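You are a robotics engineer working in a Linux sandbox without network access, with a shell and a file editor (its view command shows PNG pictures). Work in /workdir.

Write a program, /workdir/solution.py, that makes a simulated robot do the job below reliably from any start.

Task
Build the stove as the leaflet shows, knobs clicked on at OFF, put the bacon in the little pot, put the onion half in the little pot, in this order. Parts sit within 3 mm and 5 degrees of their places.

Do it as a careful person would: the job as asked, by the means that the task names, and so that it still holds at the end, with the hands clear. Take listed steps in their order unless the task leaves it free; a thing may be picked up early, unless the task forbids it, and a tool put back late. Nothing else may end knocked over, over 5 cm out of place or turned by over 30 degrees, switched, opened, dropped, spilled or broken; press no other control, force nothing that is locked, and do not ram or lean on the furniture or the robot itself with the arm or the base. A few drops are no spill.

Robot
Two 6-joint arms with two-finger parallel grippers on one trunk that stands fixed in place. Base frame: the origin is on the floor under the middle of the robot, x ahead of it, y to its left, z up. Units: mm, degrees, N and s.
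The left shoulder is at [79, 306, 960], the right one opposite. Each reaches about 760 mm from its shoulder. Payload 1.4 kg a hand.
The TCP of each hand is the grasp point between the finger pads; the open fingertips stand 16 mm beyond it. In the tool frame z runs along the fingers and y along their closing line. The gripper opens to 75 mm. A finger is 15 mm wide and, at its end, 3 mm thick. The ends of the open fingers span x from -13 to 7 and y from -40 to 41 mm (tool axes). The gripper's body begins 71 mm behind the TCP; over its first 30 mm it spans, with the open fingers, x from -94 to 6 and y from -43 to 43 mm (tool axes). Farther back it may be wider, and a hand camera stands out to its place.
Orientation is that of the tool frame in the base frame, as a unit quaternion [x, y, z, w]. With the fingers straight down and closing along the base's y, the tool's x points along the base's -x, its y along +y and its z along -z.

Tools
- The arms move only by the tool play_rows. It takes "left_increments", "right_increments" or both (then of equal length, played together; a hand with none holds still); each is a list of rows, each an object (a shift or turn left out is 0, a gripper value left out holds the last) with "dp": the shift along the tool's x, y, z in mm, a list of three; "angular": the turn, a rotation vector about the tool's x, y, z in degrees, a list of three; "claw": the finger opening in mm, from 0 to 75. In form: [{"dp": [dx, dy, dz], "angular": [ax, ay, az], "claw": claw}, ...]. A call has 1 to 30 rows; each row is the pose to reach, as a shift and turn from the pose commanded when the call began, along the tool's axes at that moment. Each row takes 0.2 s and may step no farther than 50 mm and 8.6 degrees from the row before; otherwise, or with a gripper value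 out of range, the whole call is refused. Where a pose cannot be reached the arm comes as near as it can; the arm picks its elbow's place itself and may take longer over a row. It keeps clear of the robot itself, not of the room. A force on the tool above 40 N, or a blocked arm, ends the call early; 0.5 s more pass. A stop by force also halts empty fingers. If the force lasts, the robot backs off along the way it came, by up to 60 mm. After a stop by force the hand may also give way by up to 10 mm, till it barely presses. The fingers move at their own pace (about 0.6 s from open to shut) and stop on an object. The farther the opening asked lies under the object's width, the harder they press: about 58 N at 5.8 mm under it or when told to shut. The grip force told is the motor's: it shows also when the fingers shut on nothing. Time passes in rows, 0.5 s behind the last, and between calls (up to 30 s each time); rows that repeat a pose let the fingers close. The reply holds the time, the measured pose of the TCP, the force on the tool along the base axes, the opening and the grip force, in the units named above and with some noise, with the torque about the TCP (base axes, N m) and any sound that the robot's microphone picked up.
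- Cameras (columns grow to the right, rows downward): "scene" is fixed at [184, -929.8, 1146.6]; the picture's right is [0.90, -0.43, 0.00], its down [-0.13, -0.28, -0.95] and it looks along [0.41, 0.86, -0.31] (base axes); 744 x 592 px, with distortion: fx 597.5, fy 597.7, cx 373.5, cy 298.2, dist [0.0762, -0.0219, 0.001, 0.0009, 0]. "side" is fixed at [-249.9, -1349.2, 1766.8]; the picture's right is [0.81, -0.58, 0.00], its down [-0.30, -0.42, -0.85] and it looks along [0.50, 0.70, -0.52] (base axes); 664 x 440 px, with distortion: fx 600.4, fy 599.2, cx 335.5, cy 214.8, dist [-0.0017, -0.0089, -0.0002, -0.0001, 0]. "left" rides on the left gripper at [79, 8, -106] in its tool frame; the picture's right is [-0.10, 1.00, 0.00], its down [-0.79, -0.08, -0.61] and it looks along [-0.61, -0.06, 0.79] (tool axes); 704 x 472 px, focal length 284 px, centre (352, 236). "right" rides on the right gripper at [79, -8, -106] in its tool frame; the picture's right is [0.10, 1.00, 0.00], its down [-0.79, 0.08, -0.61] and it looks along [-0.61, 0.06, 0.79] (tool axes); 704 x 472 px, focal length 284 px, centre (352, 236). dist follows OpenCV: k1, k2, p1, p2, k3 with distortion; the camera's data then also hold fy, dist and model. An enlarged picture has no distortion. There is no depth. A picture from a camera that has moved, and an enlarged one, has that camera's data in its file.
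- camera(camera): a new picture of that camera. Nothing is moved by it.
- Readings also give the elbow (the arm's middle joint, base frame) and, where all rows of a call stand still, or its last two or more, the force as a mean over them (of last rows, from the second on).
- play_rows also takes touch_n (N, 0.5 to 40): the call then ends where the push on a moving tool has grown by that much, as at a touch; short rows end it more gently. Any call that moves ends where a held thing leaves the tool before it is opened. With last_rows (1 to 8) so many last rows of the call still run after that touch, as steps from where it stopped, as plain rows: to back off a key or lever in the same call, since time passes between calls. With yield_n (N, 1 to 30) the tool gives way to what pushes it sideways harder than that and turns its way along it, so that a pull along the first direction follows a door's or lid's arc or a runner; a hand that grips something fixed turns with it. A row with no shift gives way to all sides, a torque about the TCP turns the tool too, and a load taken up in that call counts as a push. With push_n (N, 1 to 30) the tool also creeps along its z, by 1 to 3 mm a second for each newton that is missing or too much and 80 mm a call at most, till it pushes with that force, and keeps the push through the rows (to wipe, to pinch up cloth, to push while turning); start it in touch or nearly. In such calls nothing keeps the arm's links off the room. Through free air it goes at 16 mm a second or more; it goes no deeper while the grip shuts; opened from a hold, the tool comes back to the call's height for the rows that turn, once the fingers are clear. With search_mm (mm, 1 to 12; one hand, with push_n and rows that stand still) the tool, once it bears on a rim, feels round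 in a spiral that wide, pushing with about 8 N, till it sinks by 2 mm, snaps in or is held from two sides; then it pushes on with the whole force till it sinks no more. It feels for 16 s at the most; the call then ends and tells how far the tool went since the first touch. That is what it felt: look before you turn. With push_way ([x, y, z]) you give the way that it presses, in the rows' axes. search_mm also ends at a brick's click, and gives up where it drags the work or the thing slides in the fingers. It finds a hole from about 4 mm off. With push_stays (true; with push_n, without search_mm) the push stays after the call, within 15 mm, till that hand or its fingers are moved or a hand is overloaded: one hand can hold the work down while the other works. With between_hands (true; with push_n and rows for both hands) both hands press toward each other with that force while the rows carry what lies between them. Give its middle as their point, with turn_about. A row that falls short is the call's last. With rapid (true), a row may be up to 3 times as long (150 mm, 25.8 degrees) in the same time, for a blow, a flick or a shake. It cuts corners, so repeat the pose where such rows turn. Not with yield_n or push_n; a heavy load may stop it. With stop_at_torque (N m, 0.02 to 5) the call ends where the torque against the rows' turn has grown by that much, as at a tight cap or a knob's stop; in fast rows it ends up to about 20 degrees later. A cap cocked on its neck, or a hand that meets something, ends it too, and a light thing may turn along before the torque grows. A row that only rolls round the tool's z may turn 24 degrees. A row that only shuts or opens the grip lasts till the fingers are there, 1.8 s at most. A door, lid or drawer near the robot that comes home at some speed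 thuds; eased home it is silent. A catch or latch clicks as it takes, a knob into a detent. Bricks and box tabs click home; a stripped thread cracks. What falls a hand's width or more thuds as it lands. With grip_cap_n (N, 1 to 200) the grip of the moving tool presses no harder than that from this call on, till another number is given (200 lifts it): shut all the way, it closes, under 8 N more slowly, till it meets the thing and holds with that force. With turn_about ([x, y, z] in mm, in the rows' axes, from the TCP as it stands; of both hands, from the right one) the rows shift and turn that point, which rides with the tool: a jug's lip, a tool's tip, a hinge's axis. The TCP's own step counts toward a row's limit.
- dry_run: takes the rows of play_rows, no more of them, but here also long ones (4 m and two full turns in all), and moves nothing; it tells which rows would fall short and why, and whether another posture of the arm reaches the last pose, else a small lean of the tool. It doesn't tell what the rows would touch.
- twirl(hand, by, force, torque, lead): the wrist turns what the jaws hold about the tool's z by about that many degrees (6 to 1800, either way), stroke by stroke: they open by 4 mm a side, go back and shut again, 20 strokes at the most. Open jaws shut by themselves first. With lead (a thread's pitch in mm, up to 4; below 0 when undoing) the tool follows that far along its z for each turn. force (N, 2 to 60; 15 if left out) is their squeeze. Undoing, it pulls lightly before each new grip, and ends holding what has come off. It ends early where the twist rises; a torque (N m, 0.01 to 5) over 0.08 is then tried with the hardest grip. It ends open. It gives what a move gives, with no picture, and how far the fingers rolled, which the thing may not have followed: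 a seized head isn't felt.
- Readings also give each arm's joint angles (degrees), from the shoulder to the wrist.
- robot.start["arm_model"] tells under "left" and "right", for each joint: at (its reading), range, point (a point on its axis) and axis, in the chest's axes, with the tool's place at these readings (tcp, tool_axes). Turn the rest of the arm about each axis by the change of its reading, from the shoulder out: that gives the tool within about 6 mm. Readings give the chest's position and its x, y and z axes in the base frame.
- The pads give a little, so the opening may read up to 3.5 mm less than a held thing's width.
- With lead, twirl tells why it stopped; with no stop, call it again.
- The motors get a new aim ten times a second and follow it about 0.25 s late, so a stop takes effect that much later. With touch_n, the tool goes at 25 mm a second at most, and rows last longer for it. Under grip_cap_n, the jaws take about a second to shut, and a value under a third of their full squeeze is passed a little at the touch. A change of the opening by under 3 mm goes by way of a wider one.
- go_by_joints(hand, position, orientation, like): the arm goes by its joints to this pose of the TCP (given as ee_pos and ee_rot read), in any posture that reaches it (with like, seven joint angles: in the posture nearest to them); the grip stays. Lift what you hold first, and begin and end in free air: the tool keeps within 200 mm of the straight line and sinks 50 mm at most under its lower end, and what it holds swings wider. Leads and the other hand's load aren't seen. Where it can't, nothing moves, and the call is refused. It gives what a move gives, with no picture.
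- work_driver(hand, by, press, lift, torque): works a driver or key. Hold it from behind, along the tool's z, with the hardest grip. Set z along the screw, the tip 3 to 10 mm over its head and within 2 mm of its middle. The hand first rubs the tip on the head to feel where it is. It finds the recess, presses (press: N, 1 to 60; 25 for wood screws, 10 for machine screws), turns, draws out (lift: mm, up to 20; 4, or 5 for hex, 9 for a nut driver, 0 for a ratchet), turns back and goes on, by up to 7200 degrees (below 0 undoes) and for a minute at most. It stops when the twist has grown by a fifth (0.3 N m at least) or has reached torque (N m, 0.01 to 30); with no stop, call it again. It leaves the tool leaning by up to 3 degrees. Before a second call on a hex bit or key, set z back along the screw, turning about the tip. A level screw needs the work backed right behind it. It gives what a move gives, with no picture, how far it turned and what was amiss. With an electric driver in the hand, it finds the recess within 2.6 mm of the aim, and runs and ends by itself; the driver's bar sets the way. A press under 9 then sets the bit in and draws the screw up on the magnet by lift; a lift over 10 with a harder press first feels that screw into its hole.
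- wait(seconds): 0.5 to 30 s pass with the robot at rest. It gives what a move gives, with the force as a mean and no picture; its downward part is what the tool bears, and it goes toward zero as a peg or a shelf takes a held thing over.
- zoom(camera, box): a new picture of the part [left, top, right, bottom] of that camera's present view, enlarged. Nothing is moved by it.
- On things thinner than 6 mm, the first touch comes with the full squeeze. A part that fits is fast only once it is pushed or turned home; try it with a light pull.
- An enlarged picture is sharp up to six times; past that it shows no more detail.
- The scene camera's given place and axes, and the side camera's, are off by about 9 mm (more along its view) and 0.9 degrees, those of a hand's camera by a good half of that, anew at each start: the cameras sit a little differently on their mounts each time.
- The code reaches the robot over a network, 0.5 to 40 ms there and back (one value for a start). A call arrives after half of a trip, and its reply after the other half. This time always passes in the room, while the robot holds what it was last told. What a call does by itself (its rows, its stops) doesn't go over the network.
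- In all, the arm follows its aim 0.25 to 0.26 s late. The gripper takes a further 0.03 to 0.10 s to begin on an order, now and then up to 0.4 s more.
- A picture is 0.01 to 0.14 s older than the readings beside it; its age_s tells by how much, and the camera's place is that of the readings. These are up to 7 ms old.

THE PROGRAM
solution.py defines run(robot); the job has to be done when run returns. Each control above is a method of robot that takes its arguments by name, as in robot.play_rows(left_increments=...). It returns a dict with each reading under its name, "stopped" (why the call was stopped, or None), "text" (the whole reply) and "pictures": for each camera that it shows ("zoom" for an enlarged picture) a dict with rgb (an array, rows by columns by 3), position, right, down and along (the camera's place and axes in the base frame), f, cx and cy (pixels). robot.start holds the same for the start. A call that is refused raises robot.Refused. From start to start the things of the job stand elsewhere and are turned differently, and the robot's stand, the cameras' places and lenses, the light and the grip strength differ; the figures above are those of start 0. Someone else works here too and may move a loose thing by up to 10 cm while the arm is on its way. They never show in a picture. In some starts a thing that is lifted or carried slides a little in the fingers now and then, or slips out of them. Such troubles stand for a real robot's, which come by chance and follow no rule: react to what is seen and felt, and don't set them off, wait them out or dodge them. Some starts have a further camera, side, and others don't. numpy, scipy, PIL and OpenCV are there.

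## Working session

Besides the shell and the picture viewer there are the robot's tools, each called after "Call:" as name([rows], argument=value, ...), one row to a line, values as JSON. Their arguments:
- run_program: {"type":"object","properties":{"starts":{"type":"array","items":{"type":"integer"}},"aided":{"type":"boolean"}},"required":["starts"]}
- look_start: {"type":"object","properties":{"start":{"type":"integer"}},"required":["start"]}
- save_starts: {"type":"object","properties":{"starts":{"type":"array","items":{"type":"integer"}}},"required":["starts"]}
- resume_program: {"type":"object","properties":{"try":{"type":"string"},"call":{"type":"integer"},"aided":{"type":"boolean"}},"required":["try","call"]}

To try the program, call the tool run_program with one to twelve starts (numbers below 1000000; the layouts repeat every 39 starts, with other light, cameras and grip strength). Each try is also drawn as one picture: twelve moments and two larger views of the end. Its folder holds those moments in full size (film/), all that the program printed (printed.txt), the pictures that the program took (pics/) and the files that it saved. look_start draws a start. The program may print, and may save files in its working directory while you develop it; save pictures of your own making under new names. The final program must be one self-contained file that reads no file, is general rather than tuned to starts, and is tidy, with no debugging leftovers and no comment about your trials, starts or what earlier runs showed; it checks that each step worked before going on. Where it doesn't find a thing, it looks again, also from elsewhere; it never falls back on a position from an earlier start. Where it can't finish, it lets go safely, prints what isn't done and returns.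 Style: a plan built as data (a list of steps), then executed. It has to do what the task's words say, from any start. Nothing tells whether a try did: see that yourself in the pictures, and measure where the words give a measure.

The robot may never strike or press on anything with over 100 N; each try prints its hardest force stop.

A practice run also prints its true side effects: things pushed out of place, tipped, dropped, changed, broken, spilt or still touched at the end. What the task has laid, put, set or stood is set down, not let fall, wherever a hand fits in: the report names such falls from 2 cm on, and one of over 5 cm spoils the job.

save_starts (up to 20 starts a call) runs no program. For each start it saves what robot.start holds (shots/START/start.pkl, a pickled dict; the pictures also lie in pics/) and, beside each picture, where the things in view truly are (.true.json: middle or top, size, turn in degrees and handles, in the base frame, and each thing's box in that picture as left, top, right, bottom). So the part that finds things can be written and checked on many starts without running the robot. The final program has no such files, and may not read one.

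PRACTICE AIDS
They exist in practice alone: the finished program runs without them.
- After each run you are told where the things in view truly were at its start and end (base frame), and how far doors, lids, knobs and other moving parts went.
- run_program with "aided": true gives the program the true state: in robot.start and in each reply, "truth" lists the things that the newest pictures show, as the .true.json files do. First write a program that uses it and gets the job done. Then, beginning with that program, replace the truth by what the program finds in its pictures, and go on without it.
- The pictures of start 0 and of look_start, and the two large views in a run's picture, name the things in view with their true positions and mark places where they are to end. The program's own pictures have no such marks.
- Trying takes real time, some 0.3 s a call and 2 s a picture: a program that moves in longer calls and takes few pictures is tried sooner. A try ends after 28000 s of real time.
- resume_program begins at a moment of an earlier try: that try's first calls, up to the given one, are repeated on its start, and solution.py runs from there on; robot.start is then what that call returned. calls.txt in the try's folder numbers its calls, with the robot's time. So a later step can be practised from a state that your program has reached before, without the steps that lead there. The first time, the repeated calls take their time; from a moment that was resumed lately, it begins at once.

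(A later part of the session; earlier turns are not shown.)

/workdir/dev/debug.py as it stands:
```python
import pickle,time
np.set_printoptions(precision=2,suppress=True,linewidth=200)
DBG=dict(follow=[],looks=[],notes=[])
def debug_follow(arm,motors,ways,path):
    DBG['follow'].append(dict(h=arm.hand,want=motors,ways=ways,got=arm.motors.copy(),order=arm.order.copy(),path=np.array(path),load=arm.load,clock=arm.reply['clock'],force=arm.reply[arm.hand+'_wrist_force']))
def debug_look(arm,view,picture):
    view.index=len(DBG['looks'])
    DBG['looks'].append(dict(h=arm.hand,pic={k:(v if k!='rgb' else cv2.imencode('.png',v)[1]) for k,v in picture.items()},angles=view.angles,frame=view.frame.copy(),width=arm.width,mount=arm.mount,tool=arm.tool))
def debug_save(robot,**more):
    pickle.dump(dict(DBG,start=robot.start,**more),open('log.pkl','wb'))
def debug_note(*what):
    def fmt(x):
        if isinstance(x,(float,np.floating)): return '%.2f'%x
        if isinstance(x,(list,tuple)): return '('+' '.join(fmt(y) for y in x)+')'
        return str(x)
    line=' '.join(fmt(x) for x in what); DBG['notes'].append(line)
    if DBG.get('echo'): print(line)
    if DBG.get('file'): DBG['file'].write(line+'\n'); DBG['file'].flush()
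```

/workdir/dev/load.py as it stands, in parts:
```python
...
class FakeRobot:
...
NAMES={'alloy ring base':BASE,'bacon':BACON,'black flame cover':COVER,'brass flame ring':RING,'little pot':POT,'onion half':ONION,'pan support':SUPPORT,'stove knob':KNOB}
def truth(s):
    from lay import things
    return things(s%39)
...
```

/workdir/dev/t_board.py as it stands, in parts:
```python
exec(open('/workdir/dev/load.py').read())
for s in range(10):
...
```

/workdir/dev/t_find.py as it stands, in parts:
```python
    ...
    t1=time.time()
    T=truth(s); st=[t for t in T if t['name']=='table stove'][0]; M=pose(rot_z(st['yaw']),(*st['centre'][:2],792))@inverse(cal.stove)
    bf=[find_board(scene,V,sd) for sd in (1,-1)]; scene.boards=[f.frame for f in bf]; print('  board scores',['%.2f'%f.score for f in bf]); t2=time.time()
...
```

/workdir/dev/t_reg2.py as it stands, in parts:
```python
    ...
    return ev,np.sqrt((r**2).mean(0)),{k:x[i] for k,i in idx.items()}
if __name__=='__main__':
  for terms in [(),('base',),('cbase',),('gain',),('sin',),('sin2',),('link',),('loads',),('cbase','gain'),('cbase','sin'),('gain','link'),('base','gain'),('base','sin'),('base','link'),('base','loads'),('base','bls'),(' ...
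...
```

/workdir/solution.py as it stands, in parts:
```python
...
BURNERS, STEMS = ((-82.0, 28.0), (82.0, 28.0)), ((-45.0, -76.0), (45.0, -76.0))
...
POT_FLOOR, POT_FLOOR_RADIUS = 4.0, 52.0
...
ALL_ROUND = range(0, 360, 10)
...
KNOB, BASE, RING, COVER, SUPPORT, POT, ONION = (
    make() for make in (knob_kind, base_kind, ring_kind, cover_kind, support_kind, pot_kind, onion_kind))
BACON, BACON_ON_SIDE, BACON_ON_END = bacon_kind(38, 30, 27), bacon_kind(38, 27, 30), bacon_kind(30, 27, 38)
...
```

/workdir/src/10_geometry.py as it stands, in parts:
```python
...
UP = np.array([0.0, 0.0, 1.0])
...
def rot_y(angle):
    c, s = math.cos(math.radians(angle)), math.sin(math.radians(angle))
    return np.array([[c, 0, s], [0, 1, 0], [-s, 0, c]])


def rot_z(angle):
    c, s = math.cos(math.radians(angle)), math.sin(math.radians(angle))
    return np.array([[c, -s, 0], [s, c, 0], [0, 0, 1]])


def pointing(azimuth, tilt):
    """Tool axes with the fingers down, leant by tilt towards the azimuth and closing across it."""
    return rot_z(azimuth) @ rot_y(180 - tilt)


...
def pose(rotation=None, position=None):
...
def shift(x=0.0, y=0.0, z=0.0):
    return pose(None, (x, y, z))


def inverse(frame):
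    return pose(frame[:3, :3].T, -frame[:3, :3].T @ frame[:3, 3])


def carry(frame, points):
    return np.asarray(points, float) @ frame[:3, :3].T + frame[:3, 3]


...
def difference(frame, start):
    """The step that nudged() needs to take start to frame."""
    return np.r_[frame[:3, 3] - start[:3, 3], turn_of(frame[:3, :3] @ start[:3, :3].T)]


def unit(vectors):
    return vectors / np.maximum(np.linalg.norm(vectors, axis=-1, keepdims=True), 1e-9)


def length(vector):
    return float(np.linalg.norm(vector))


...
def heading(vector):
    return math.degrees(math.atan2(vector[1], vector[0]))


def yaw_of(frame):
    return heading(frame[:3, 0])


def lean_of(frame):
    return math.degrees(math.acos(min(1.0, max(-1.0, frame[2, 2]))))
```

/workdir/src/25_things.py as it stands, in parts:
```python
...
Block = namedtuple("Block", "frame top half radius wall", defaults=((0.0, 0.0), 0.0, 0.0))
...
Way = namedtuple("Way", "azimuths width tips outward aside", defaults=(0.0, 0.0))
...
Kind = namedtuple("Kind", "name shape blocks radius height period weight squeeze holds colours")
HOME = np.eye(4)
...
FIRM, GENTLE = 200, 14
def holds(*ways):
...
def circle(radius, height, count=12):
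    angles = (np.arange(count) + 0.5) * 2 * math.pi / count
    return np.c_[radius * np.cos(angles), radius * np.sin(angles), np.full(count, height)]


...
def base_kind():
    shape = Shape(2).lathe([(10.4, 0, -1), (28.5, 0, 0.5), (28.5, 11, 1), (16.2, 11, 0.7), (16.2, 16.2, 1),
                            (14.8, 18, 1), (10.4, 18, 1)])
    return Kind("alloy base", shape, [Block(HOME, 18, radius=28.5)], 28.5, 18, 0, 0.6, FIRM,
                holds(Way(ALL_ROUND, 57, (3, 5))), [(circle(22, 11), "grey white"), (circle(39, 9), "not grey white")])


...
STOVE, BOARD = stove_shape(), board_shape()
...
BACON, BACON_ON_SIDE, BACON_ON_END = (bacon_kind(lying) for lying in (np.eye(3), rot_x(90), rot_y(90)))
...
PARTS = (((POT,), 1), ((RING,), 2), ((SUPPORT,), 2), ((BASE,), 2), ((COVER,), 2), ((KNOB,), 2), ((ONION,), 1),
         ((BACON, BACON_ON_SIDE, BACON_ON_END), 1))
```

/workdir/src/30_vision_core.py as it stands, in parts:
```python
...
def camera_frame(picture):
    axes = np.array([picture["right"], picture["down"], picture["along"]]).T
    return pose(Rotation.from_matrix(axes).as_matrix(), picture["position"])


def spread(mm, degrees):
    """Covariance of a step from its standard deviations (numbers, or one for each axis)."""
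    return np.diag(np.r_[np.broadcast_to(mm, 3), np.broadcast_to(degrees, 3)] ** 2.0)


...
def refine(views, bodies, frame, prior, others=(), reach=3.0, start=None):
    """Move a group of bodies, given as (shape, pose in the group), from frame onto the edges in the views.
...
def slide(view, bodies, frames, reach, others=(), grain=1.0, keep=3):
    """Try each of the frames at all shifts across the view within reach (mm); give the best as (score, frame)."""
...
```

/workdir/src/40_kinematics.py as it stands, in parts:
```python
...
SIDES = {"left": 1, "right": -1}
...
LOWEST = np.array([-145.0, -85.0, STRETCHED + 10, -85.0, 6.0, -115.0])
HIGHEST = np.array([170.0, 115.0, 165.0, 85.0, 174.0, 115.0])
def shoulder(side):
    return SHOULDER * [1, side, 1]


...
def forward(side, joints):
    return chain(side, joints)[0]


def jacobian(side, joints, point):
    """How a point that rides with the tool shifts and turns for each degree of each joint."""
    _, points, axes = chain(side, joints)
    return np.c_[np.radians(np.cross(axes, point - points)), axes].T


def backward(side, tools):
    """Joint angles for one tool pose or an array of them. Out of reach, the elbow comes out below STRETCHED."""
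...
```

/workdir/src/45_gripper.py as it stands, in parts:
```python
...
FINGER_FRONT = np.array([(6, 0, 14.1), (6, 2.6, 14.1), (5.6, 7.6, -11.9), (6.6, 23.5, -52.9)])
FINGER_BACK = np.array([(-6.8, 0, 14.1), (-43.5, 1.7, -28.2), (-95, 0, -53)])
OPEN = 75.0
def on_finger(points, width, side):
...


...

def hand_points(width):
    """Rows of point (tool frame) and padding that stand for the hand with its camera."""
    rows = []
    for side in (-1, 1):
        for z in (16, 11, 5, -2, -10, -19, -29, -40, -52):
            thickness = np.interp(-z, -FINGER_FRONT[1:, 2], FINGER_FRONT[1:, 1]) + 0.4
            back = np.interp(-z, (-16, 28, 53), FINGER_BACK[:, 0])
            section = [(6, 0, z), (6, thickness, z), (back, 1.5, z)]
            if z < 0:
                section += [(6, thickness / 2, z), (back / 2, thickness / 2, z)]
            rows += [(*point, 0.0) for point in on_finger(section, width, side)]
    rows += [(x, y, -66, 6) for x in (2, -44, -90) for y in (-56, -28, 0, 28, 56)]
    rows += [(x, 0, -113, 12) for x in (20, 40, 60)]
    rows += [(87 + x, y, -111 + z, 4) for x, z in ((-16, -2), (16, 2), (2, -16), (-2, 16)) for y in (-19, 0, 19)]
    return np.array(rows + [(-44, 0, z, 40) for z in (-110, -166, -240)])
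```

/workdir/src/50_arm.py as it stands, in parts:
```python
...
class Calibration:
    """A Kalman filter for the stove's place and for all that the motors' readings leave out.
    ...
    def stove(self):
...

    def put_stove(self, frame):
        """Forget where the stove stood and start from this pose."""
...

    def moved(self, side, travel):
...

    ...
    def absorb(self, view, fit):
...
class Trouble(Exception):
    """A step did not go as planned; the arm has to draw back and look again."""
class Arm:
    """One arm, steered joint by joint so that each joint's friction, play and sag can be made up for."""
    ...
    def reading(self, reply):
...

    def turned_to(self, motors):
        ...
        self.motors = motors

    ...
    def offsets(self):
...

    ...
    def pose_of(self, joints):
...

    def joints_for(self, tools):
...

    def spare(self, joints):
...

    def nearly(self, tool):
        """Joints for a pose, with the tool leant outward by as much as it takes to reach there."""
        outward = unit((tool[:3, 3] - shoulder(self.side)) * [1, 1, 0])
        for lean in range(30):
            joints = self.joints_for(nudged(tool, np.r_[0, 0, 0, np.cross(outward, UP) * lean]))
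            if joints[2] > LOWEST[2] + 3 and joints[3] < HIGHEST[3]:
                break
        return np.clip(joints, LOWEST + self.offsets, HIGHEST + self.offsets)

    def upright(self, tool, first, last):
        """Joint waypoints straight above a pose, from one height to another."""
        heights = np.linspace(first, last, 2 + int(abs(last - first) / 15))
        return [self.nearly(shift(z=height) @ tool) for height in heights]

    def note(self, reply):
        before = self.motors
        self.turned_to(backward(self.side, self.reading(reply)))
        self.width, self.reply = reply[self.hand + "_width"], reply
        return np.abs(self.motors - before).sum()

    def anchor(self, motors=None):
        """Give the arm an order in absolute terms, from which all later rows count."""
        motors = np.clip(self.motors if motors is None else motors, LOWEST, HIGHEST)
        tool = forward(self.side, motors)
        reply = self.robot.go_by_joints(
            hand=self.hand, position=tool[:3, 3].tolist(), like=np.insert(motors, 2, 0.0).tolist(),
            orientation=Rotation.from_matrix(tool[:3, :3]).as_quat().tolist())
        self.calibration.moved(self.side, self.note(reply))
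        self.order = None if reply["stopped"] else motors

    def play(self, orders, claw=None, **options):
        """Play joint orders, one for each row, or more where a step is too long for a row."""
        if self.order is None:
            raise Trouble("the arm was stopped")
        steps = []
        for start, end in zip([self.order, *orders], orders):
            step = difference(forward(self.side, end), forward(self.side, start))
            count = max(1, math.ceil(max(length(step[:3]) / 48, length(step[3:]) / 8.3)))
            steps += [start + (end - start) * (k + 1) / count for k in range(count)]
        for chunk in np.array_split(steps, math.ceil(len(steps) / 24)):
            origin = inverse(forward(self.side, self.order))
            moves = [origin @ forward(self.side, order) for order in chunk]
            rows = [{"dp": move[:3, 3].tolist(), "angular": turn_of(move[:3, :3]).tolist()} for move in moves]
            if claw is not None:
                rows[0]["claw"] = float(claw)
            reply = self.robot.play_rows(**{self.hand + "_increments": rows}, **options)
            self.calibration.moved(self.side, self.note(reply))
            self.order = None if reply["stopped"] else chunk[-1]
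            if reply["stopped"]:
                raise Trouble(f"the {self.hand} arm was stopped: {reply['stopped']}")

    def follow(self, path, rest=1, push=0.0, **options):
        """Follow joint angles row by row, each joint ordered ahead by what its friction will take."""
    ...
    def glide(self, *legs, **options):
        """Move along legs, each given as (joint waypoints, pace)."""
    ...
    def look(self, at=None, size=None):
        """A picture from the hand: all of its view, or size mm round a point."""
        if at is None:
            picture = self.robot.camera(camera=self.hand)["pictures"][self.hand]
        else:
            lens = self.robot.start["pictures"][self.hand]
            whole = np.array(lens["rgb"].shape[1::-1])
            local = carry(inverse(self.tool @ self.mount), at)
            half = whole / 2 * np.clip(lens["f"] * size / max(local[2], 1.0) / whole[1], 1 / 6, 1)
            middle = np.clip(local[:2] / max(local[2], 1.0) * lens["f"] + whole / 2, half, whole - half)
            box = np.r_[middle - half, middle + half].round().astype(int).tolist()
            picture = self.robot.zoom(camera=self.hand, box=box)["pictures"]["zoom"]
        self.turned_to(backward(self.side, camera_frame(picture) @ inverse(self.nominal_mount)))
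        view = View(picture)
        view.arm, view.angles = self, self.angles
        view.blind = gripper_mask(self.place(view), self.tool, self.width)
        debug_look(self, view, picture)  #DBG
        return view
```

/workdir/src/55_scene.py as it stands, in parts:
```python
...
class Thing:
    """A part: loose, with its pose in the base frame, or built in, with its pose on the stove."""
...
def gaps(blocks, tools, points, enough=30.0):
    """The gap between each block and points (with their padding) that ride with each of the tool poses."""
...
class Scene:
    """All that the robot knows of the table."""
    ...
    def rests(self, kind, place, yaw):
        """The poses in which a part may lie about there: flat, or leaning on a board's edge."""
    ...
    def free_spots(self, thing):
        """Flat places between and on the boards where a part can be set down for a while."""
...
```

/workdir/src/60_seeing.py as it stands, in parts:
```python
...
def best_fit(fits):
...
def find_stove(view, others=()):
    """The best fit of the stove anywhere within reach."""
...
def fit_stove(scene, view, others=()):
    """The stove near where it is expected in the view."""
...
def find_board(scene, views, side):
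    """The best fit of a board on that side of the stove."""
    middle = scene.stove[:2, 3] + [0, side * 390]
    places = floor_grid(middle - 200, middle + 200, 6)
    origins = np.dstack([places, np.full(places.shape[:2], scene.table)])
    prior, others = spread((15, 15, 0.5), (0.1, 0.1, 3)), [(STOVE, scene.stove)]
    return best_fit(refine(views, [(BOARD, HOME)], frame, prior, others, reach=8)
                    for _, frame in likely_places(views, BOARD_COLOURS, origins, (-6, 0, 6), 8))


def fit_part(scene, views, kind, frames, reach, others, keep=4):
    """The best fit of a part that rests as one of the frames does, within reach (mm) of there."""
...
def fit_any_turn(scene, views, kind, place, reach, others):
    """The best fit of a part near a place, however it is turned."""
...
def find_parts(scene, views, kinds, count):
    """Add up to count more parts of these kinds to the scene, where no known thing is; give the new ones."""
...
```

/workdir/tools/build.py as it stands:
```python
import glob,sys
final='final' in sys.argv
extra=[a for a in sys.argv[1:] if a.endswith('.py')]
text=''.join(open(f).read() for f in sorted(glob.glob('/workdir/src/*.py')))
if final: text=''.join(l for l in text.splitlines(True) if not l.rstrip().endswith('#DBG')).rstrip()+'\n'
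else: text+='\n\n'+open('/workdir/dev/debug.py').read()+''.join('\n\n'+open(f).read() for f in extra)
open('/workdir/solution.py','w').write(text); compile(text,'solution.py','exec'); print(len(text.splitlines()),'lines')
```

```bash
cd /workdir && python - <<'E'
s=open('/workdir/src/60_seeing.py').read()
s=s.replace("origins, (-6, 0, 6), 8))","origins, (-6, 0, 6), 6))")
open('/workdir/src/60_seeing.py','w').write(s)

s=open('/workdir/src/45_gripper.py').read()
a=s.index('def hand_points')
s=s[:a]+'''def hand_points(width):
    """Rows of point (tool frame) and padding that stand for the hand with its camera."""
    rows = []
    for side, z in itertools.product((-1, 1), range(16, -56, -4)):
        thickness = np.interp(-z, -FINGER_FRONT[1:, 2], FINGER_FRONT[1:, 1]) + 0.4
        back = np.interp(-z, (-16, 28, 53), FINGER_BACK[:, 0])
        section = [(6, thickness, z), (back, 1.5, z), (back / 2 + 3, thickness / 2 + 1, z)] + [(6, 0, z)] * (z % 12 == 4)
        rows += [(*point, 0.0) for point in on_finger(section, width, side)]
    rows += [(x, y, -66, 6) for x in (2, -44, -90) for y in range(-56, 57, 16)]
    rows += [(x, 0, -113, 12) for x in (20, 40, 60)]
    rows += [(87 + x, y, -111 + z, 6) for x, z in ((-16, -2), (16, 2), (2, -16), (-2, 16)) for y in (-19, 0, 19)]
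    return np.array(rows + [(-44, 0, z, 40) for z in (-110, -166, -240)] + [(-95, 0, -180, 45)])


'''
open('/workdir/src/45_gripper.py','w').write(s)

s=open('/workdir/src/50_arm.py').read()
a=s.index('    def nearly('); b=s.index('    def anchor(')
s=s[:a]+'''    def nearly(self, tool):
        """Joints for a pose, with the tool leant outward by as much as it takes to reach there."""
        axis = np.cross(unit((tool[:3, 3] - shoulder(self.side)) * [1, 1, 0]), UP)
        tools = np.tile(tool, (300, 1, 1))
        tools[:, :3, :3] = Rotation.from_rotvec(np.outer(np.arange(300) / 10, axis), True).as_matrix() @ tool[:3, :3]
        joints = self.joints_for(tools) - self.offsets
        lacking = np.maximum(LOWEST[2] + 2 - joints[:, 2], 0) + np.maximum(joints[:, 3] - HIGHEST[3], 0)
        return np.clip(joints[np.argmin(lacking)], LOWEST, HIGHEST) + self.offsets

    def straight(self, tool, first, last, way=UP):
        """Joint waypoints on a line from a pose, from one distance along it to another."""
        distances = np.linspace(first, last, 2 + int(abs(last - first) / 15))
        return [self.nearly(shift(*way * distance) @ tool) for distance in distances]

    def aimed(self, point, target):
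        """Joints that bring a point of the tool to a target by the shoulder and the wrist alone."""
        joints, used = self.joints, [1, 3, 4]
        for _ in range(3):
            now = carry(self.pose_of(joints), point)
            joints[used] += np.linalg.solve(jacobian(self.side, joints, now)[:3, used], target - now)
        return joints

    def note(self, reply, tool=None):
        """Take in the readings of the pose and of the joints; tell how far the joints have moved."""
        tool, before = self.reading(reply) if tool is None else tool, self.motors
        motors = np.delete(reply[self.hand + "_joint angles"], 2)
        rates = jacobian(self.side, motors, tool[:3, 3])
        miss = difference(tool, forward(self.side, motors))
        self.turned_to(motors + np.linalg.solve(rates.T @ rates + np.eye(6), rates.T @ miss))
        self.width, self.reply = reply[self.hand + "_width"], reply
        return np.abs(self.motors - before).sum()

'''+s[b:]
s=s.replace('''        self.calibration.moved(self.side, self.note(reply))
        self.order = None if reply["stopped"] else motors
''','''        self.calibration.moved(self.side, self.note(reply))
        self.order = self.motors if reply["stopped"] else motors
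''')
s=s.replace('''        if self.order is None:
            raise Trouble("the arm was stopped")
''','')
s=s.replace('''            self.order = None if reply["stopped"] else chunk[-1]
''','''            self.order = self.motors if reply["stopped"] else chunk[-1]
            debug_play(self, reply)  #DBG
''')
s=s.replace('''        if at is None:
            picture = self.robot.camera(camera=self.hand)["pictures"][self.hand]
''','''        if at is None:
            reply = self.robot.camera(camera=self.hand)
''')
s=s.replace('''            picture = self.robot.zoom(camera=self.hand, box=box)["pictures"]["zoom"]
        self.turned_to(backward(self.side, camera_frame(picture) @ inverse(self.nominal_mount)))
''','''            reply = self.robot.zoom(camera=self.hand, box=box)
        picture = reply["pictures"][self.hand if at is None else "zoom"]
        self.note(reply, camera_frame(picture) @ inverse(self.nominal_mount))
''')
open('/workdir/src/50_arm.py','w').write(s)
E
cat > src/70_planning.py <<'E'
# ---------------------------------------------------------------- choosing holds and routes

HOVER, FINGER_GAP, RELAY_COST = 50.0, 4.0, 9.0

# One carry. hold is the tool's pose on the part, landing the part's pose on the stove when it is set down.
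Leg = namedtuple("Leg", "cost arm hold width landing final")


def crowding(blocks, tools, width):
    """The cost of each tool pose from how near the hand comes to obstacles."""
    free = gaps(blocks, tools, hand_points(width), enough=10.0)
    return (1.5 * np.maximum(3 - free, 0) ** 2 + (10 - free) / 10).sum(0)


def opening(blocks, tool, width):
    """How far to open the fingers round a part, so that they have room on both their sides."""
    least = crowding(blocks, tool[None], width + 2 * FINGER_GAP)
    for gap in (10.0, 8.0, 6.0, 5.0):
        if crowding(blocks, tool[None], width + 3 * gap) < least + 1:
            return min(width + 2 * gap, OPEN)
    return width + 2 * FINGER_GAP


def posture_costs(arm, tools):
    """The cost of each tool pose from how awkward it is for the arm; endless if out of reach."""
    joints, raised = arm.joints_for(tools), arm.joints_for(shift(z=0.6 * HOVER) @ tools)
    elbow, sway, roll = (joints[..., k] - arm.offsets[k] for k in (2, 4, 5))
    costs = (np.maximum(62 - elbow, elbow - 130).clip(0) / 14) ** 2 + ((sway - 90) / 30) ** 2 + (roll / 70) ** 2
    return np.where((arm.spare(joints) > 4) & (arm.spare(raised) > 1), costs, np.inf)


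def hold_costs(arms, kind, frame, turns, blocks):
    """The cost of each hold on a part that stands at frame and is turned, by turn, arm, azimuth and variant."""
    tools, allowed = frame @ kind.holds.poses, np.isfinite(kind.holds.costs)
    wanted = np.any([np.roll(allowed, angle // AZIMUTHS.step, 0) for angle in turns], 0)
    costs = np.full((len(arms), *wanted.shape), np.inf)
    costs[:, wanted] = [posture_costs(arm, tools[wanted]) for arm in arms]
    for width in np.unique(kind.holds.widths) if blocks else ():
        chosen = (costs.min(0) < 25) & (kind.holds.widths == width)
        costs[:, chosen] += crowding(blocks, tools[chosen], width + 2 * FINGER_GAP)
        costs[:, ~chosen & (kind.holds.widths == width)] = np.inf
    return np.array([np.roll(costs, -angle // AZIMUTHS.step, 1) for angle in turns])


def plan_leg(scene, arms, thing, goals):
    """The next carry on a part's cheapest way to one of its goals, each (pose on the stove, turns, cost).

    Where no hand can take it there in one hold, it is first set down where it can be taken anew.
    """
    kind, blocks = thing.kind, scene.blocks(thing)
    take = hold_costs(arms, kind, thing.frame, [0], blocks)[0] + kind.holds.costs
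    take += [np.abs(arm.joints_for(thing.frame @ kind.holds.poses) - arm.joints).sum(-1).clip(0, 60) / 40 for arm in arms]

    def cheapest(costs, seat, turns, final):
        which, arm, azimuth, variant = np.unravel_index(np.argmin(costs), costs.shape)
        return Leg(costs.min(), arms[arm], kind.holds.poses[azimuth, variant], kind.holds.widths[variant],
                   seat @ pose(rot_z(turns[which])), final)

    legs, finish = [], np.full_like(take, np.inf)
    for seat, turns, extra in sorted(goals, key=lambda goal: goal[2]):
        if extra < finish.min() + 4:
            put = 2 * hold_costs(arms, kind, scene.stove @ seat, turns, blocks) + extra
            legs.append(cheapest(take + put, seat, turns, True))
            finish = np.minimum(finish, put.min(0) + kind.holds.costs)

    def relay(spot, obstacles):
        turns = range(0, kind.period or 360, 10)
        there = hold_costs(arms, kind, shift(*spot), turns, obstacles)
        rest = (there + finish).min((1, 2, 3), keepdims=True) + RELAY_COST
        return cheapest(take + there + rest, inverse(scene.stove) @ shift(*spot), turns, False)

    if min(leg.cost for leg in legs) > take.min() + finish.min() + RELAY_COST:
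        bounds = sorted(((relay(spot, []).cost, *spot) for spot in scene.free_spots(thing)))
        for bound, *spot in bounds[:25]:
            if bound + 2 < min(leg.cost for leg in legs):
                legs.append(relay(spot, blocks))
    return min(legs, key=lambda leg: leg.cost)


def goals_in_pot(scene, kind):
    """Places in the pot for a piece of food, with room left for another; lower and farther ones cost less."""
    pot = next(thing.frame for thing in scene.built if thing.kind is POT)
    inside = [thing for thing in scene.built if thing.kind.squeeze == GENTLE]
    outward = inverse(scene.stove)[:2, 0]
    goals = []
    for place in np.vstack([circle(POT_FLOOR_RADIUS - kind.radius - 4, 0), circle(20, 0)[:12 * bool(inside)]]):
        middle = pot[:3, 3] + place + POT_FLOOR * UP
        touch = max([thing.kind.radius + kind.radius + 1 - length((thing.frame[:3, 3] - middle)[:2]) for thing in inside]
                    + [0])
        far = 0 if inside else 1 - place[:2] @ outward / length(place)
        goals += [(shift(*middle + drop * UP), ALL_ROUND, far + touch ** 2 + drop / 2) for drop in (0, 7, 14, 24, 34)]
    return goals


E
cat > src/90_run.py <<'E'
# ---------------------------------------------------------------- the plan

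# seat is the part's pose on the stove (None: in the pot); entry is how high above it the part meets its guide.
Step = namedtuple("Step", "words name seat entry")

PLAN = [
    Step("click the left knob on at OFF", KNOB.name, shift(*STEMS[0], 3.0), 13.0),
    Step("click the right knob on at OFF", KNOB.name, shift(*STEMS[1], 3.0), 13.0),
    Step("put an alloy base on the left tube", BASE.name, shift(*BURNERS[0], 4.9), 14.3),
    Step("put an alloy base on the right tube", BASE.name, shift(*BURNERS[1], 4.9), 14.3),
    Step("put a brass ring on the left base", RING.name, shift(*BURNERS[0], 15.9), 7.0),
    Step("put a brass ring on the right base", RING.name, shift(*BURNERS[1], 15.9), 7.0),
    Step("put a black cover on the left ring", COVER.name, shift(*BURNERS[0], 23.4), 4.5),
    Step("put a black cover on the right ring", COVER.name, shift(*BURNERS[1], 23.4), 4.5),
    Step("put a pan support round the left burner", SUPPORT.name, shift(*BURNERS[0], 0.0), 4.9),
    Step("put a pan support round the right burner", SUPPORT.name, shift(*BURNERS[1], 0.0), 4.9),
    Step("put the little pot on the right support", POT.name, shift(*BURNERS[1], 49.4), 0.0),
    Step("put the bacon in the little pot", BACON.name, None, 0.0),
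    Step("put the onion half in the little pot", ONION.name, None, 0.0),
]


E
cat >> dev/debug.py <<'E'
def debug_play(arm,reply):
    extra={k:v for k,v in reply.items() if 'sound' in k and v}
    if reply['stopped'] or extra or 'sound' in reply['text'].lower(): debug_note('   REPLY',reply['stopped'],extra,[l for l in reply['text'].splitlines() if 'ound' in l or 'short' in l])
E
cat > dev/t_plan.py <<'E'
exec(open('/workdir/dev/load.py').read())
def truth_scene(s):
    S=pickle.load(open(f'/workdir/shots/{s}/start.pkl','rb')); cal=Calibration(); arms=[Arm(FakeRobot(S),h,cal) for h in SIDES]
    T=truth(s); st=[t for t in T if t['name']=='table stove'][0]; cal.put_stove(pose(rot_z(st['yaw']),(*st['centre'][:2],792))); scene=Scene(cal)
    B={t['name']:t for t in T if 'board' in t['name']}
    l,r=B.get('stove grate board'),B.get('little pot board')
    c=st['centre']
    lp=l['centre'][:2] if l else ([r['centre'][0],r['centre'][1]+630] if r else [c[0]-35,c[1]+315]); rp=r['centre'][:2] if r else [lp[0],lp[1]-630]
    scene.boards=[shift(*lp,740),shift(*rp,740)]
    for t in T:
        if t['name'] in NAMES:
            k=NAMES[t['name']]
            if t['tilt']==90: k=BACON_ON_SIDE; t=dict(t,tilt=0,centre=t['centre'])
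            R=scene.rests(k,np.array(t['centre']),t['yaw']); f=min(R,key=lambda f:abs(lean_of(f)-t['tilt'])+abs(carry(f,[0,0,k.height/2])[2]-t['centre'][2]))
            f[:3,3]+=t['centre']-carry(f,[0,0,k.height/2]); scene.loose.append(Thing(k,f))
    return scene,arms
if __name__=='__main__':
  for s in [int(a) for a in sys.argv[1:] if a.isdigit()]:
    scene,arms=truth_scene(s); out=[]; t0=time.time()
    for step in PLAN:
        cands=[t for t in scene.loose if t.kind.name==step.name]
        txt=''
        for n in range(3):
            def goals(k): return goals_in_pot(scene,k) if step.seat is None else [(step.seat,range(0,360,k.period or 10),0)]
            leg,thing=min(((plan_leg(scene,arms,t,goals(t.kind)),t) for t in cands),key=lambda p:p[0].cost); cands=[thing]
            bl=scene.blocks(thing); a=thing.frame@leg.hold; b=scene.stove@leg.landing@leg.hold
            g=[gaps(bl,x[None],hand_points(leg.width+8)).min() for x in (a,b)]; q=[leg.arm.joints_for(x) for x in (a,b)]
            txt+='%s%.0f t%.0f e%.0f/%.0f g%.0f/%.0f'%(leg.arm.hand[0].upper(),leg.cost,180-lean_of(leg.hold),q[0][2],q[1][2],*g)+('' if leg.final else '>')
            if step.seat is None and leg.final: txt+=' d%.0f'%(leg.landing[2,3]-53.4)
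            if leg.final: scene.loose.remove(thing); thing.frame=leg.landing; scene.built.append(thing); break
            thing.frame=scene.stove@leg.landing
        out.append(step.name.split()[-1][:3]+':'+txt)
    print(s,'%.0fs'%(time.time()-t0),' | '.join(out),flush=True)
E
export OMP_NUM_THREADS=1 OPENBLAS_NUM_THREADS=1; (python dev/t_plan.py 0 2 4 > /tmp/a.txt 2>&1 &) ; python dev/t_plan.py 8 12 16 > /tmp/b.txt 2>&1; sleep 15; cat /tmp/a.txt /tmp/b.txt
```

```text
0 2s kno:R15 t8 e70/76 g4/4>L4 t22 e84/65 g4/7 | kno:R10 t37 e92/55 g4/7 | bas:L6 t41 e130/64 g3/3 | bas:R9 t50 e63/51 g3/3 | rin:L25 t37 e118/53 g3/1 | rin:R28 t50 e127/50 g3/1 | cov:L6 t41 e61/62 g3/4 | cov:R9 t50 e99/50 g3/4 | sup:L4 t33 e66/59 g25/16 | sup:L7 t44 e121/59 g30/17 | pot:R20 t41 e57/61 g30/21>R6 t53 e122/57 g30/30 | bac:R27 t50 e127/58 g10/4 d24 | hal:R26 t53 e125/36 g4/3 d14
2 6s kno:L7 t8 e48/65 g4/7 | kno:L23 t53 e83/131 g4/4>L4 t0 e68/66 g4/7 | bas:L4 t8 e115/93 g3/3 | bas:L4 t0 e129/104 g3/3 | rin:L11 t20 e122/64 g5/2 | rin:L16 t0 e51/103 g3/1 | cov:R5 t16 e81/56 g3/4 | cov:L10 t20 e73/75 g3/5 | sup:L2 t8 e99/72 g30/16 | sup:L2 t8 e81/123 g30/10 | pot:R6 t47 e121/59 g29/30 | bac:L11 t47 e43/145 g7/7 d0 | hal:R18 t8 e127/112 g2/2>L7 t0 e79/104 g4/4 d0
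4 2s kno:L5 t8 e82/73 g4/7 | kno:L6 t22 e44/91 g3/7 | bas:L5 t28 e129/66 g3/3 | bas:L5 t33 e89/66 g3/3 | rin:L17 t20 e60/51 g8/2 | rin:L23 t28 e132/53 g3/1 | cov:L5 t28 e62/64 g3/4 | cov:L6 t33 e141/65 g3/4 | sup:L4 t22 e96/58 g30/13 | sup:L5 t37 e57/83 g30/17 | pot:R13 t22 e56/74 g30/30>L3 t33 e87/64 g30/30 | bac:L4 t37 e86/54 g8/8 d0 | hal:L22 t37 e39/75 g4/3 d24
8 4s kno:L7 t16 e69/67 g2/7 | kno:R14 t8 e95/68 g4/4>L3 t8 e65/90 g4/7 | bas:L5 t22 e108/56 g3/3 | bas:L4 t8 e116/96 g3/3 | rin:L17 t20 e64/54 g5/2 | rin:L17 t10 e50/66 g3/1 | cov:L5 t28 e82/68 g3/4 | cov:R7 t28 e146/53 g3/4 | sup:L3 t16 e68/59 g30/12 | sup:L2 t16 e71/90 g10/14 | pot:R4 t33 e97/59 g30/30 | bac:L5 t37 e51/121 g8/8 d0 | hal:R14 t41 e138/49 g2/6 d7
12 5s kno:L4 t8 e57/115 g4/7 | kno:R3 t16 e131/73 g4/7 | bas:L4 t8 e129/87 g3/3 | bas:R4 t22 e59/65 g3/3 | rin:L12 t20 e101/61 g5/2 | rin:L16 t20 e88/59 g3/2 | cov:L4 t16 e102/97 g7/4 | cov:L4 t16 e67/74 g3/4 | sup:L2 t8 e86/67 g25/16 | sup:L2 t8 e98/80 g30/10 | pot:R2 t28 e122/65 g30/30 | bac:R15 t10 e136/102 g5/8>L3 t33 e92/89 g8/8 d0 | hal:R13 t16 e135/49 g4/3 d7
16 4s kno:L7 t10 e54/92 g3/7 | kno:R11 t10 e142/56 g3/10 | bas:L4 t8 e130/87 g3/3 | bas:L4 t16 e133/76 g3/3 | rin:L12 t20 e125/61 g5/2 | rin:R20 t22 e79/63 g3/1 | cov:L5 t28 e67/113 g3/4 | cov:R8 t22 e148/62 g3/4 | sup:L2 t8 e109/67 g18/16 | sup:L2 t8 e95/80 g30/10 | pot:R2 t22 e106/60 g30/30 | bac:R14 t10 e126/47 g15/3 d0 | hal:R10 t33 e141/68 g4/4 d0
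```

```bash
cd /workdir && python - <<'E'
s=open('/workdir/src/25_things.py').read()
s=s.replace('''    return Kind("alloy base", shape, [Block(HOME, 18, radius=28.5)], 28.5, 18, 0, 0.6, FIRM,
                holds(Way(ALL_ROUND, 57, (3, 5))), [(circle(22, 11), "grey white"), (circle(39, 9), "not grey white")])''',
'''    return Kind("alloy base", shape, [Block(HOME, 11, radius=28.5), Block(HOME, 18, radius=16.2)], 28.5, 18, 0, 0.6, FIRM,
                holds(Way(ALL_ROUND, 57, (3, 5))), [(circle(22, 11), "grey white"), (circle(39, 9), "not grey white")])''')
open('/workdir/src/25_things.py','w').write(s)
E
cat > src/80_actions.py <<'E'
# ---------------------------------------------------------------- doing the work

# Stances of a hand: azimuth (outward) and distance from its shoulder, height, tilt and twist.
PARKED = (35, 250, 1000, 0, 0)
LOOKOUTS = ((12, 225, 1000, -8, 0), (12, 380, 1020, 3, 0), (-35, 400, 1020, 5, 0), (-35, 235, 1000, -8, 0))
MORE_LOOKOUTS = ((28, 300, 990, -5, -25), (-10, 310, 960, -5, 0), (-55, 330, 980, 0, 20))
FAST, STEADY, SLOW = 45, 18, 7


class Builder:
    """Looks at the table and moves the parts, one arm at a time."""

    def __init__(self, robot):
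        self.robot, self.calibration = robot, Calibration()
        self.arms = [Arm(robot, hand, self.calibration) for hand in SIDES]
        self.scene, self.working = Scene(self.calibration), None

    # -- moving

    def travel(self, arm, goal, cargo=np.zeros((0, 4)), without=None, **options):
        """Lift the hand, take it over whatever stands in its way, and bring it down to a pose."""
        start, points = arm.tool, np.vstack([hand_points(OPEN), cargo])
        blocks, best = self.scene.blocks(without), None
        for height in max(start[2, 3] + 15, goal[2, 3]) + np.arange(0, 200, 15):
            up, down = arm.straight(start, 0, height - start[2, 3]), arm.straight(goal, height - goal[2, 3], 0)
            across = np.array([arm.pose_of(joints) for joints in np.linspace(up[-1], down[0], 30)])
            room = gaps(blocks, across, points, enough=22.0).min()
            if best is None or room > best[0] + 2:
                best = room, up, down
            if room >= 22:
                break
        _, up, down = best
        arm.glide((up[1:], STEADY), (down[:1], FAST), (down[1:], STEADY), **options)

    def use(self, arm):
        """Make room for this arm by parking the other one."""
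        if self.working not in (None, arm):
            self.travel(self.working, self.working.pose_of(self.working.stance(*PARKED)))
        self.working = arm

    # -- looking

    def sight_stove(self, view, others=()):
        """Correct the calibration by the stove as the view shows it; tell whether it was there."""
        fit = fit_stove(self.scene, view, others)
        debug_note("   stove", fit.score, fit.count, difference(fit.frame, self.scene.stove))  #DBG
        if fit.score > GOOD_FIT:
            self.calibration.absorb(view, fit)
        return fit.score > GOOD_FIT

    def look_round(self, arm, stances):
        views = []
        for stance in stances:
            arm.glide(([arm.stance(*stance)], FAST), rest=2)
            views.append(arm.look())
        return views

    def calibrate(self, arm, known):
        """Find the stove from one arm, then look at it from two sides; give the views."""
        views = self.look_round(arm, LOOKOUTS)
        for further in (MORE_LOOKOUTS, None):
            found = sorted(((find_stove(view), view) for view in views), key=lambda pair: (0.3 - pair[0].score) * pair[0].count)
            fit, first = found[0]
            if fit.score > GOOD_FIT and fit.count > 300:
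                break
            if further is None:
                arm.glide(([arm.stance(*PARKED)], FAST))
                raise Trouble(f"the {arm.hand} camera does not show the stove")
            views += self.look_round(arm, further)
        if not known:
            self.calibration.put_stove(fit.frame)
        self.calibration.absorb(first, fit)
        to_stove = (self.scene.stove[:3, 3] - shoulder(arm.side))[:2]
        for twist, tilt, short in ((35, 10, 70), (-35, 25, 120)):
            stance = (arm.side * heading(to_stove) - twist / 5, min(length(to_stove) - short, 500), 930, tilt, twist)
            views += self.look_round(arm, [stance])
        for view in reversed(views):
            if view is not first:
                self.calibration.moved(arm.side, math.inf)
                self.sight_stove(arm.place(view))
        arm.glide(([arm.stance(0, 300, 1000, 0, 0), arm.stance(*PARKED)], FAST))
        return views

    def survey(self):
        """Find the stove, the boards and the parts."""
        for arm in self.arms:
            arm.anchor(arm.stance(*PARKED))
        views = [view for arm in self.arms for view in self.calibrate(arm, arm is not self.arms[0])]
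        for view in views:
            view.arm.place(view)
        fits = [find_board(self.scene, views, side) for side in SIDES.values()]
        self.scene.boards = [fit.frame for fit in fits]
        self.take_stock(views)
        debug_note("survey", self.calibration.state[:4], [(f.score, f.frame[:3, 3]) for f in fits], [(t.kind.name, t.frame[:3, 3]) for t in self.scene.loose])  #DBG

    def take_stock(self, views):
        """Search the views for all parts whose places are not known."""
        for kinds, number in PARTS:
            missing = number - sum(kind.name == kinds[0].name for kind, _ in self.scene.things())
            if missing:
                find_parts(self.scene, views, kinds, missing)

    def search(self, name):
        """The loose parts of that name; if none is known, look for them from more and more places."""
        for stances in (LOOKOUTS, MORE_LOOKOUTS):
            for arm in sorted(self.arms, key=lambda arm: arm is not self.working):
                if not any(thing.kind.name == name for thing in self.scene.loose):
                    self.use(arm)
                    self.travel(arm, arm.pose_of(arm.stance(*stances[0])), claw=OPEN)
                    self.take_stock(self.look_round(arm, stances))
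        return [thing for thing in self.scene.loose if thing.kind.name == name]

    def inspect(self, arm, thing):
        """Measure a loose part from close by. If it has gone, look for it round about."""
        kind, scene = thing.kind, self.scene
        view = arm.look(carry(thing.frame, UP * kind.height / 2), 2 * kind.radius + 60)
        others = [(STOVE, scene.stove), *scene.bodies(thing)]
        frames = [thing.frame, *scene.rests(kind, thing.frame[:3, 3], yaw_of(thing.frame))]
        fit = fit_part(scene, [view], kind, frames, 12, others)
        if fit.score < GOOD_FIT + 0.1:
            fit = best_fit([fit, fit_any_turn(scene, [view], kind, thing.frame[:3, 3], 25, others)])
        debug_fit("inspect", view, kind, fit, thing.frame, others)  #DBG
        if fit.score < GOOD_FIT - 0.1:
            scene.loose.remove(thing)
            self.take_stock([arm.look()])
            raise Trouble(f"the {kind.name} is not where it was")
        thing.frame = fit.frame

    def grip_in_hand(self, view, kind, grip):
        """The held part's pose in the tool frame, as the view shows it."""
        tool, bodies = view.frame @ inverse(view.arm.mount), [(kind.shape, HOME)]
        axes = np.kron(np.eye(2), tool[:3, :3])
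        prior = axes @ spread((3, 0.7, 3), (1.5, 4, 2)) @ axes.T
        expected = tool @ grip
        fit = refine([view], bodies, expected, prior, reach=2)
        if fit.score < GOOD_FIT + 0.1:
            pitched = [tool @ pose(rot_y(angle)) @ grip for angle in (0, -10, 10, -20, 20)]
            fit = best_fit([fit] + [refine([view], bodies, start, 4 * prior, reach=2)
                                    for _, start in slide(view, bodies, pitched, 14, keep=4)])
        debug_fit("in hand", view, kind, fit, expected, [], tool)  #DBG
        if fit.score < GOOD_FIT - 0.1:
            raise Trouble(f"the {kind.name} is not in the hand")
        return inverse(tool) @ fit.frame

    # -- handling

    def approach(self, things, goals):
        """Bring a hand over the part that is easiest to take to a goal, and plan its carry from a close look."""
        seen = None
        for _ in range(5):
            leg, thing = min(((plan_leg(self.scene, self.arms, thing, goals(thing.kind)), thing) for thing in things),
                             key=lambda pair: pair[0].cost)
            debug_note(" leg", thing.kind.name, leg.arm.hand, leg.cost, "tilt", 180 - lean_of(leg.hold), "final", leg.final, leg.arm.joints_for(thing.frame @ leg.hold), leg.arm.joints_for(self.scene.stove @ leg.landing @ leg.hold))  #DBG
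            if not math.isfinite(leg.cost):
                raise Trouble(f"neither hand can carry the {thing.kind.name} to its place")
            hover, things = thing.frame @ shift(z=HOVER) @ leg.hold, [thing]
            off = difference(hover, leg.arm.tool)
            if seen is leg.arm and length(off[:3]) < 25 and length(off[3:]) < 25:
                return thing, leg
            self.use(leg.arm)
            self.travel(leg.arm, hover, claw=OPEN)
            self.inspect(leg.arm, thing)
            seen = leg.arm
        raise Trouble(f"no hold on the {thing.kind.name} was found")

    def take(self, thing, leg):
        """Close the fingers on a part; give its pose in the tool frame."""
        arm, kind, tool = leg.arm, thing.kind, thing.frame @ leg.hold
        way = arm.straight(tool, 30, 0, thing.frame[:3, 2])
        arm.glide((way[:1], STEADY), (way[1:], SLOW), claw=opening(self.scene.blocks(thing), tool, leg.width))
        for _ in range(3):
            miss = difference(arm.tool, tool)
            debug_note("   take miss", miss)  #DBG
            if length(miss[:2]) < 1.8 and abs(miss[2] - 0.2) < 1.4:
                break
            arm.follow([arm.aimed(np.zeros(3), tool[:3, 3])])
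        if length(difference(arm.tool, tool)[:3]) > 5:
            raise Trouble(f"the fingers did not get round the {kind.name}")
        arm.play([arm.order], claw=0, grip_cap_n=kind.squeeze)
        debug_note("   gripped", arm.width, leg.width, arm.reply[arm.hand + "_finger_force"], difference(arm.tool, tool))  #DBG
        if not leg.width - 5 < arm.width < leg.width + 4:
            raise Trouble(f"the fingers did not close on the {kind.name}")
        grip, planned = inverse(arm.tool) @ thing.frame, inverse(leg.hold)
        grip[1, 3] = planned[1, 3]
        arm.load = kind.weight
        return grip

    def lower(self, arm, grip, landing, entry):
        """Line a held part up over its guide and let it down; tell how far it stays above its landing."""
        tool, middle = landing @ inverse(grip), grip[:3, 3]
        aim = min(entry, 0.5 * entry + 4)
        first = arm.nearly(shift(z=aim) @ tool)
        by_shoulder = np.eye(6)[1] / jacobian(arm.side, first, landing[:3, 3])[2, 1]
        arm.glide(([first + by_shoulder * (entry - aim + 7)], SLOW))
        for _ in range(4):
            first = arm.aimed(middle, landing[:3, 3] + aim * UP)
            debug_note("   line up", first - arm.joints)  #DBG
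            if abs(first[3] - arm.joints[3]) < 0.2 and abs(first[4] - arm.joints[4]) < 0.2:
                break
            arm.follow([np.where(np.arange(6) == 1, arm.joints, first)])
        first = np.where(np.arange(6) == 1, first, arm.joints)
        for depth in (2, 6):
            rest = arm.straight(arm.pose_of(first), 0, -aim - depth) if aim > 5 else [first, first - by_shoulder * (aim + depth)]
            arm.glide((rest if depth == 2 else rest[-1:], 0.6 * SLOW))
            miss = difference(arm.tool @ grip, landing)
            debug_note("   lowered", miss, arm.reply[arm.hand + "_wrist_force"])  #DBG
            if miss[2] < 1.2:
                break
        return miss[2]

    def press(self, arm, grip, landing):
        """Push a knob home."""
        held = arm.joints
        for push in (4, 8, 12, 16, 20, 24):
            arm.follow([held], push=push)
            debug_note("   push", push, difference(arm.tool @ grip, landing), arm.reply[arm.hand + "_wrist_force"])  #DBG

    def set_down(self, thing, leg, grip, entry):
        """Carry the held part to its landing and let it go there."""
        arm, kind, scene = leg.arm, thing.kind, self.scene
        rim = np.vstack([circle(kind.radius, 0, 24), circle(kind.radius / 2, 0)])
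        cargo = np.c_[carry(grip, rim), np.zeros(len(rim))]
        self.travel(arm, scene.stove @ leg.landing @ shift(z=entry + 22) @ inverse(grip), cargo, thing)
        for _ in range(3):
            view = arm.look()
            grip = self.grip_in_hand(view, kind, grip)
            self.sight_stove(view, [(kind.shape, arm.tool @ grip)])
            landing = scene.stove @ leg.landing
            if self.lower(arm, grip, landing, entry) < (max(3.0, entry / 2) if leg.final else 6):
                break
            arm.glide((arm.straight(arm.tool, 0, 22), STEADY))
        if kind is KNOB and leg.final:
            self.press(arm, grip, landing)
        self.let_go(arm, thing, leg.width)
        thing.frame = arm.tool @ grip
        arm.glide((arm.straight(arm.tool, 0, 20), SLOW), (arm.straight(arm.tool, 35, entry + HOVER), STEADY))

    def let_go(self, arm, thing, width):
        arm.follow([arm.joints], rest=0)
        arm.play([arm.order], claw=opening(self.scene.blocks(thing), arm.tool, width))
        arm.load = 0.0

    def check(self, arm, thing, landing):
        """Look at a part that was just set down; if it sits as it should, count it as built in."""
        kind, scene = thing.kind, self.scene
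        arm.play([arm.order], claw=OPEN)
        view = arm.look()
        self.sight_stove(view)
        place, others = scene.stove @ landing, [(STOVE, scene.stove), *scene.bodies(thing)]
        fit = refine([view], [(kind.shape, HOME)], place, spread(2.5, (3, 3, 4)), others, reach=3)
        debug_fit("check", view, kind, fit, place, others, place)  #DBG
        scene.loose.remove(thing)
        thing.frame = inverse(scene.stove) @ fit.frame if fit.score > GOOD_FIT else landing
        scene.built.append(thing)
        return True

    def carry_out(self, step):
        def goals(kind):
            if step.seat is None:
                return goals_in_pot(self.scene, kind)
            return [(step.seat, range(0, 360, kind.period or 10), 0.0)]

        debug_note("STEP", step.words, time.time() - DBG["t0"])  #DBG
        things = None
        for _ in range(6):
            try:
                things = things or self.search(step.name)
                if not things:
                    return False
                thing, leg = self.approach(things, goals)
                grip = self.take(thing, leg)
                entry = step.entry if step.seat is not None else POT.height + PLAN[10].seat[2, 3] - leg.landing[2, 3]
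                self.set_down(thing, leg, grip, entry if leg.final else 0.0)
                if leg.final and self.check(leg.arm, thing, leg.landing):
                    return True
                things = [thing]
            except Trouble as trouble:
                print(trouble)
                debug_note("TROUBLE", trouble)  #DBG
                things, arm = None, self.working
                arm.play([arm.order], claw=min(arm.width + 12, OPEN))
                arm.load = 0.0
                arm.glide((arm.straight(arm.tool, 0, 40), STEADY))
        return False


E
cat >> src/90_run.py <<'E'
def run(robot):
    debug_start(robot)  #DBG
    builder, done = Builder(robot), 0
    try:
        builder.survey()
        while done < len(PLAN) and builder.carry_out(PLAN[done]):
            done += 1
        builder.use(None)
    except (Trouble, robot.Refused) as trouble:
        print(trouble)
    finally: debug_save(robot, state=builder.calibration.state)  #DBG
    for step in PLAN[done:]:
        print("not done:", step.words)
E
python - <<'E'
s=open('/workdir/src/50_arm.py').read()
s=s.replace('''    def straight(self,''','''    def stance(self, azimuth, distance, height, tilt, twist):
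        """Joints for a pose given from the shoulder, with angles counted away from the other arm."""
        place = shoulder(self.side) * [1, 1, 0] + rot_z(self.side * azimuth) @ [distance, 0, height]
        return self.nearly(pose(pointing(self.side * (azimuth + twist), tilt), place))

    def straight(self,''')
open('/workdir/src/50_arm.py','w').write(s)
s=open('/workdir/dev/debug.py').read()
s=s.replace("pickle.dump(dict(DBG,start","pickle.dump(dict({k:v for k,v in DBG.items() if k!='file'},start")
s+='''def debug_start(robot):
    DBG['file']=open('dbg.txt','w'); DBG['t0']=time.time(); DBG['fits']=[]
def debug_fit(what,view,kind,fit,expected,others,axes=None):
    d=difference(fit.frame,expected)
    if axes is not None: d=np.kron(np.eye(2),axes[:3,:3]).T@d
    debug_note('  ',what,'#%d'%view.index,kind.name,fit.score,int(fit.count),d,'lean',lean_of(fit.frame),'z',fit.frame[2,3])
    if 'fits' in DBG: DBG['fits'].append(dict(what=what,i=view.index,kind=KINDS_BY_NAME(kind),frame=fit.frame,expected=expected,view=view.frame.copy(),score=fit.score,others=[(SHAPE_INDEX(s),f) for s,f in others]))
ALLK=[KNOB,BASE,RING,COVER,SUPPORT,POT,ONION,BACON,BACON_ON_SIDE,BACON_ON_END]
def KINDS_BY_NAME(kind): return [k is kind for k in ALLK].index(True)
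def SHAPE_INDEX(shape): return ([k.shape is shape for k in ALLK]+[shape is STOVE,True]).index(True)
'''
open('/workdir/dev/debug.py','w').write(s)
E
python tools/build.py
```

```text
1728 lines
```

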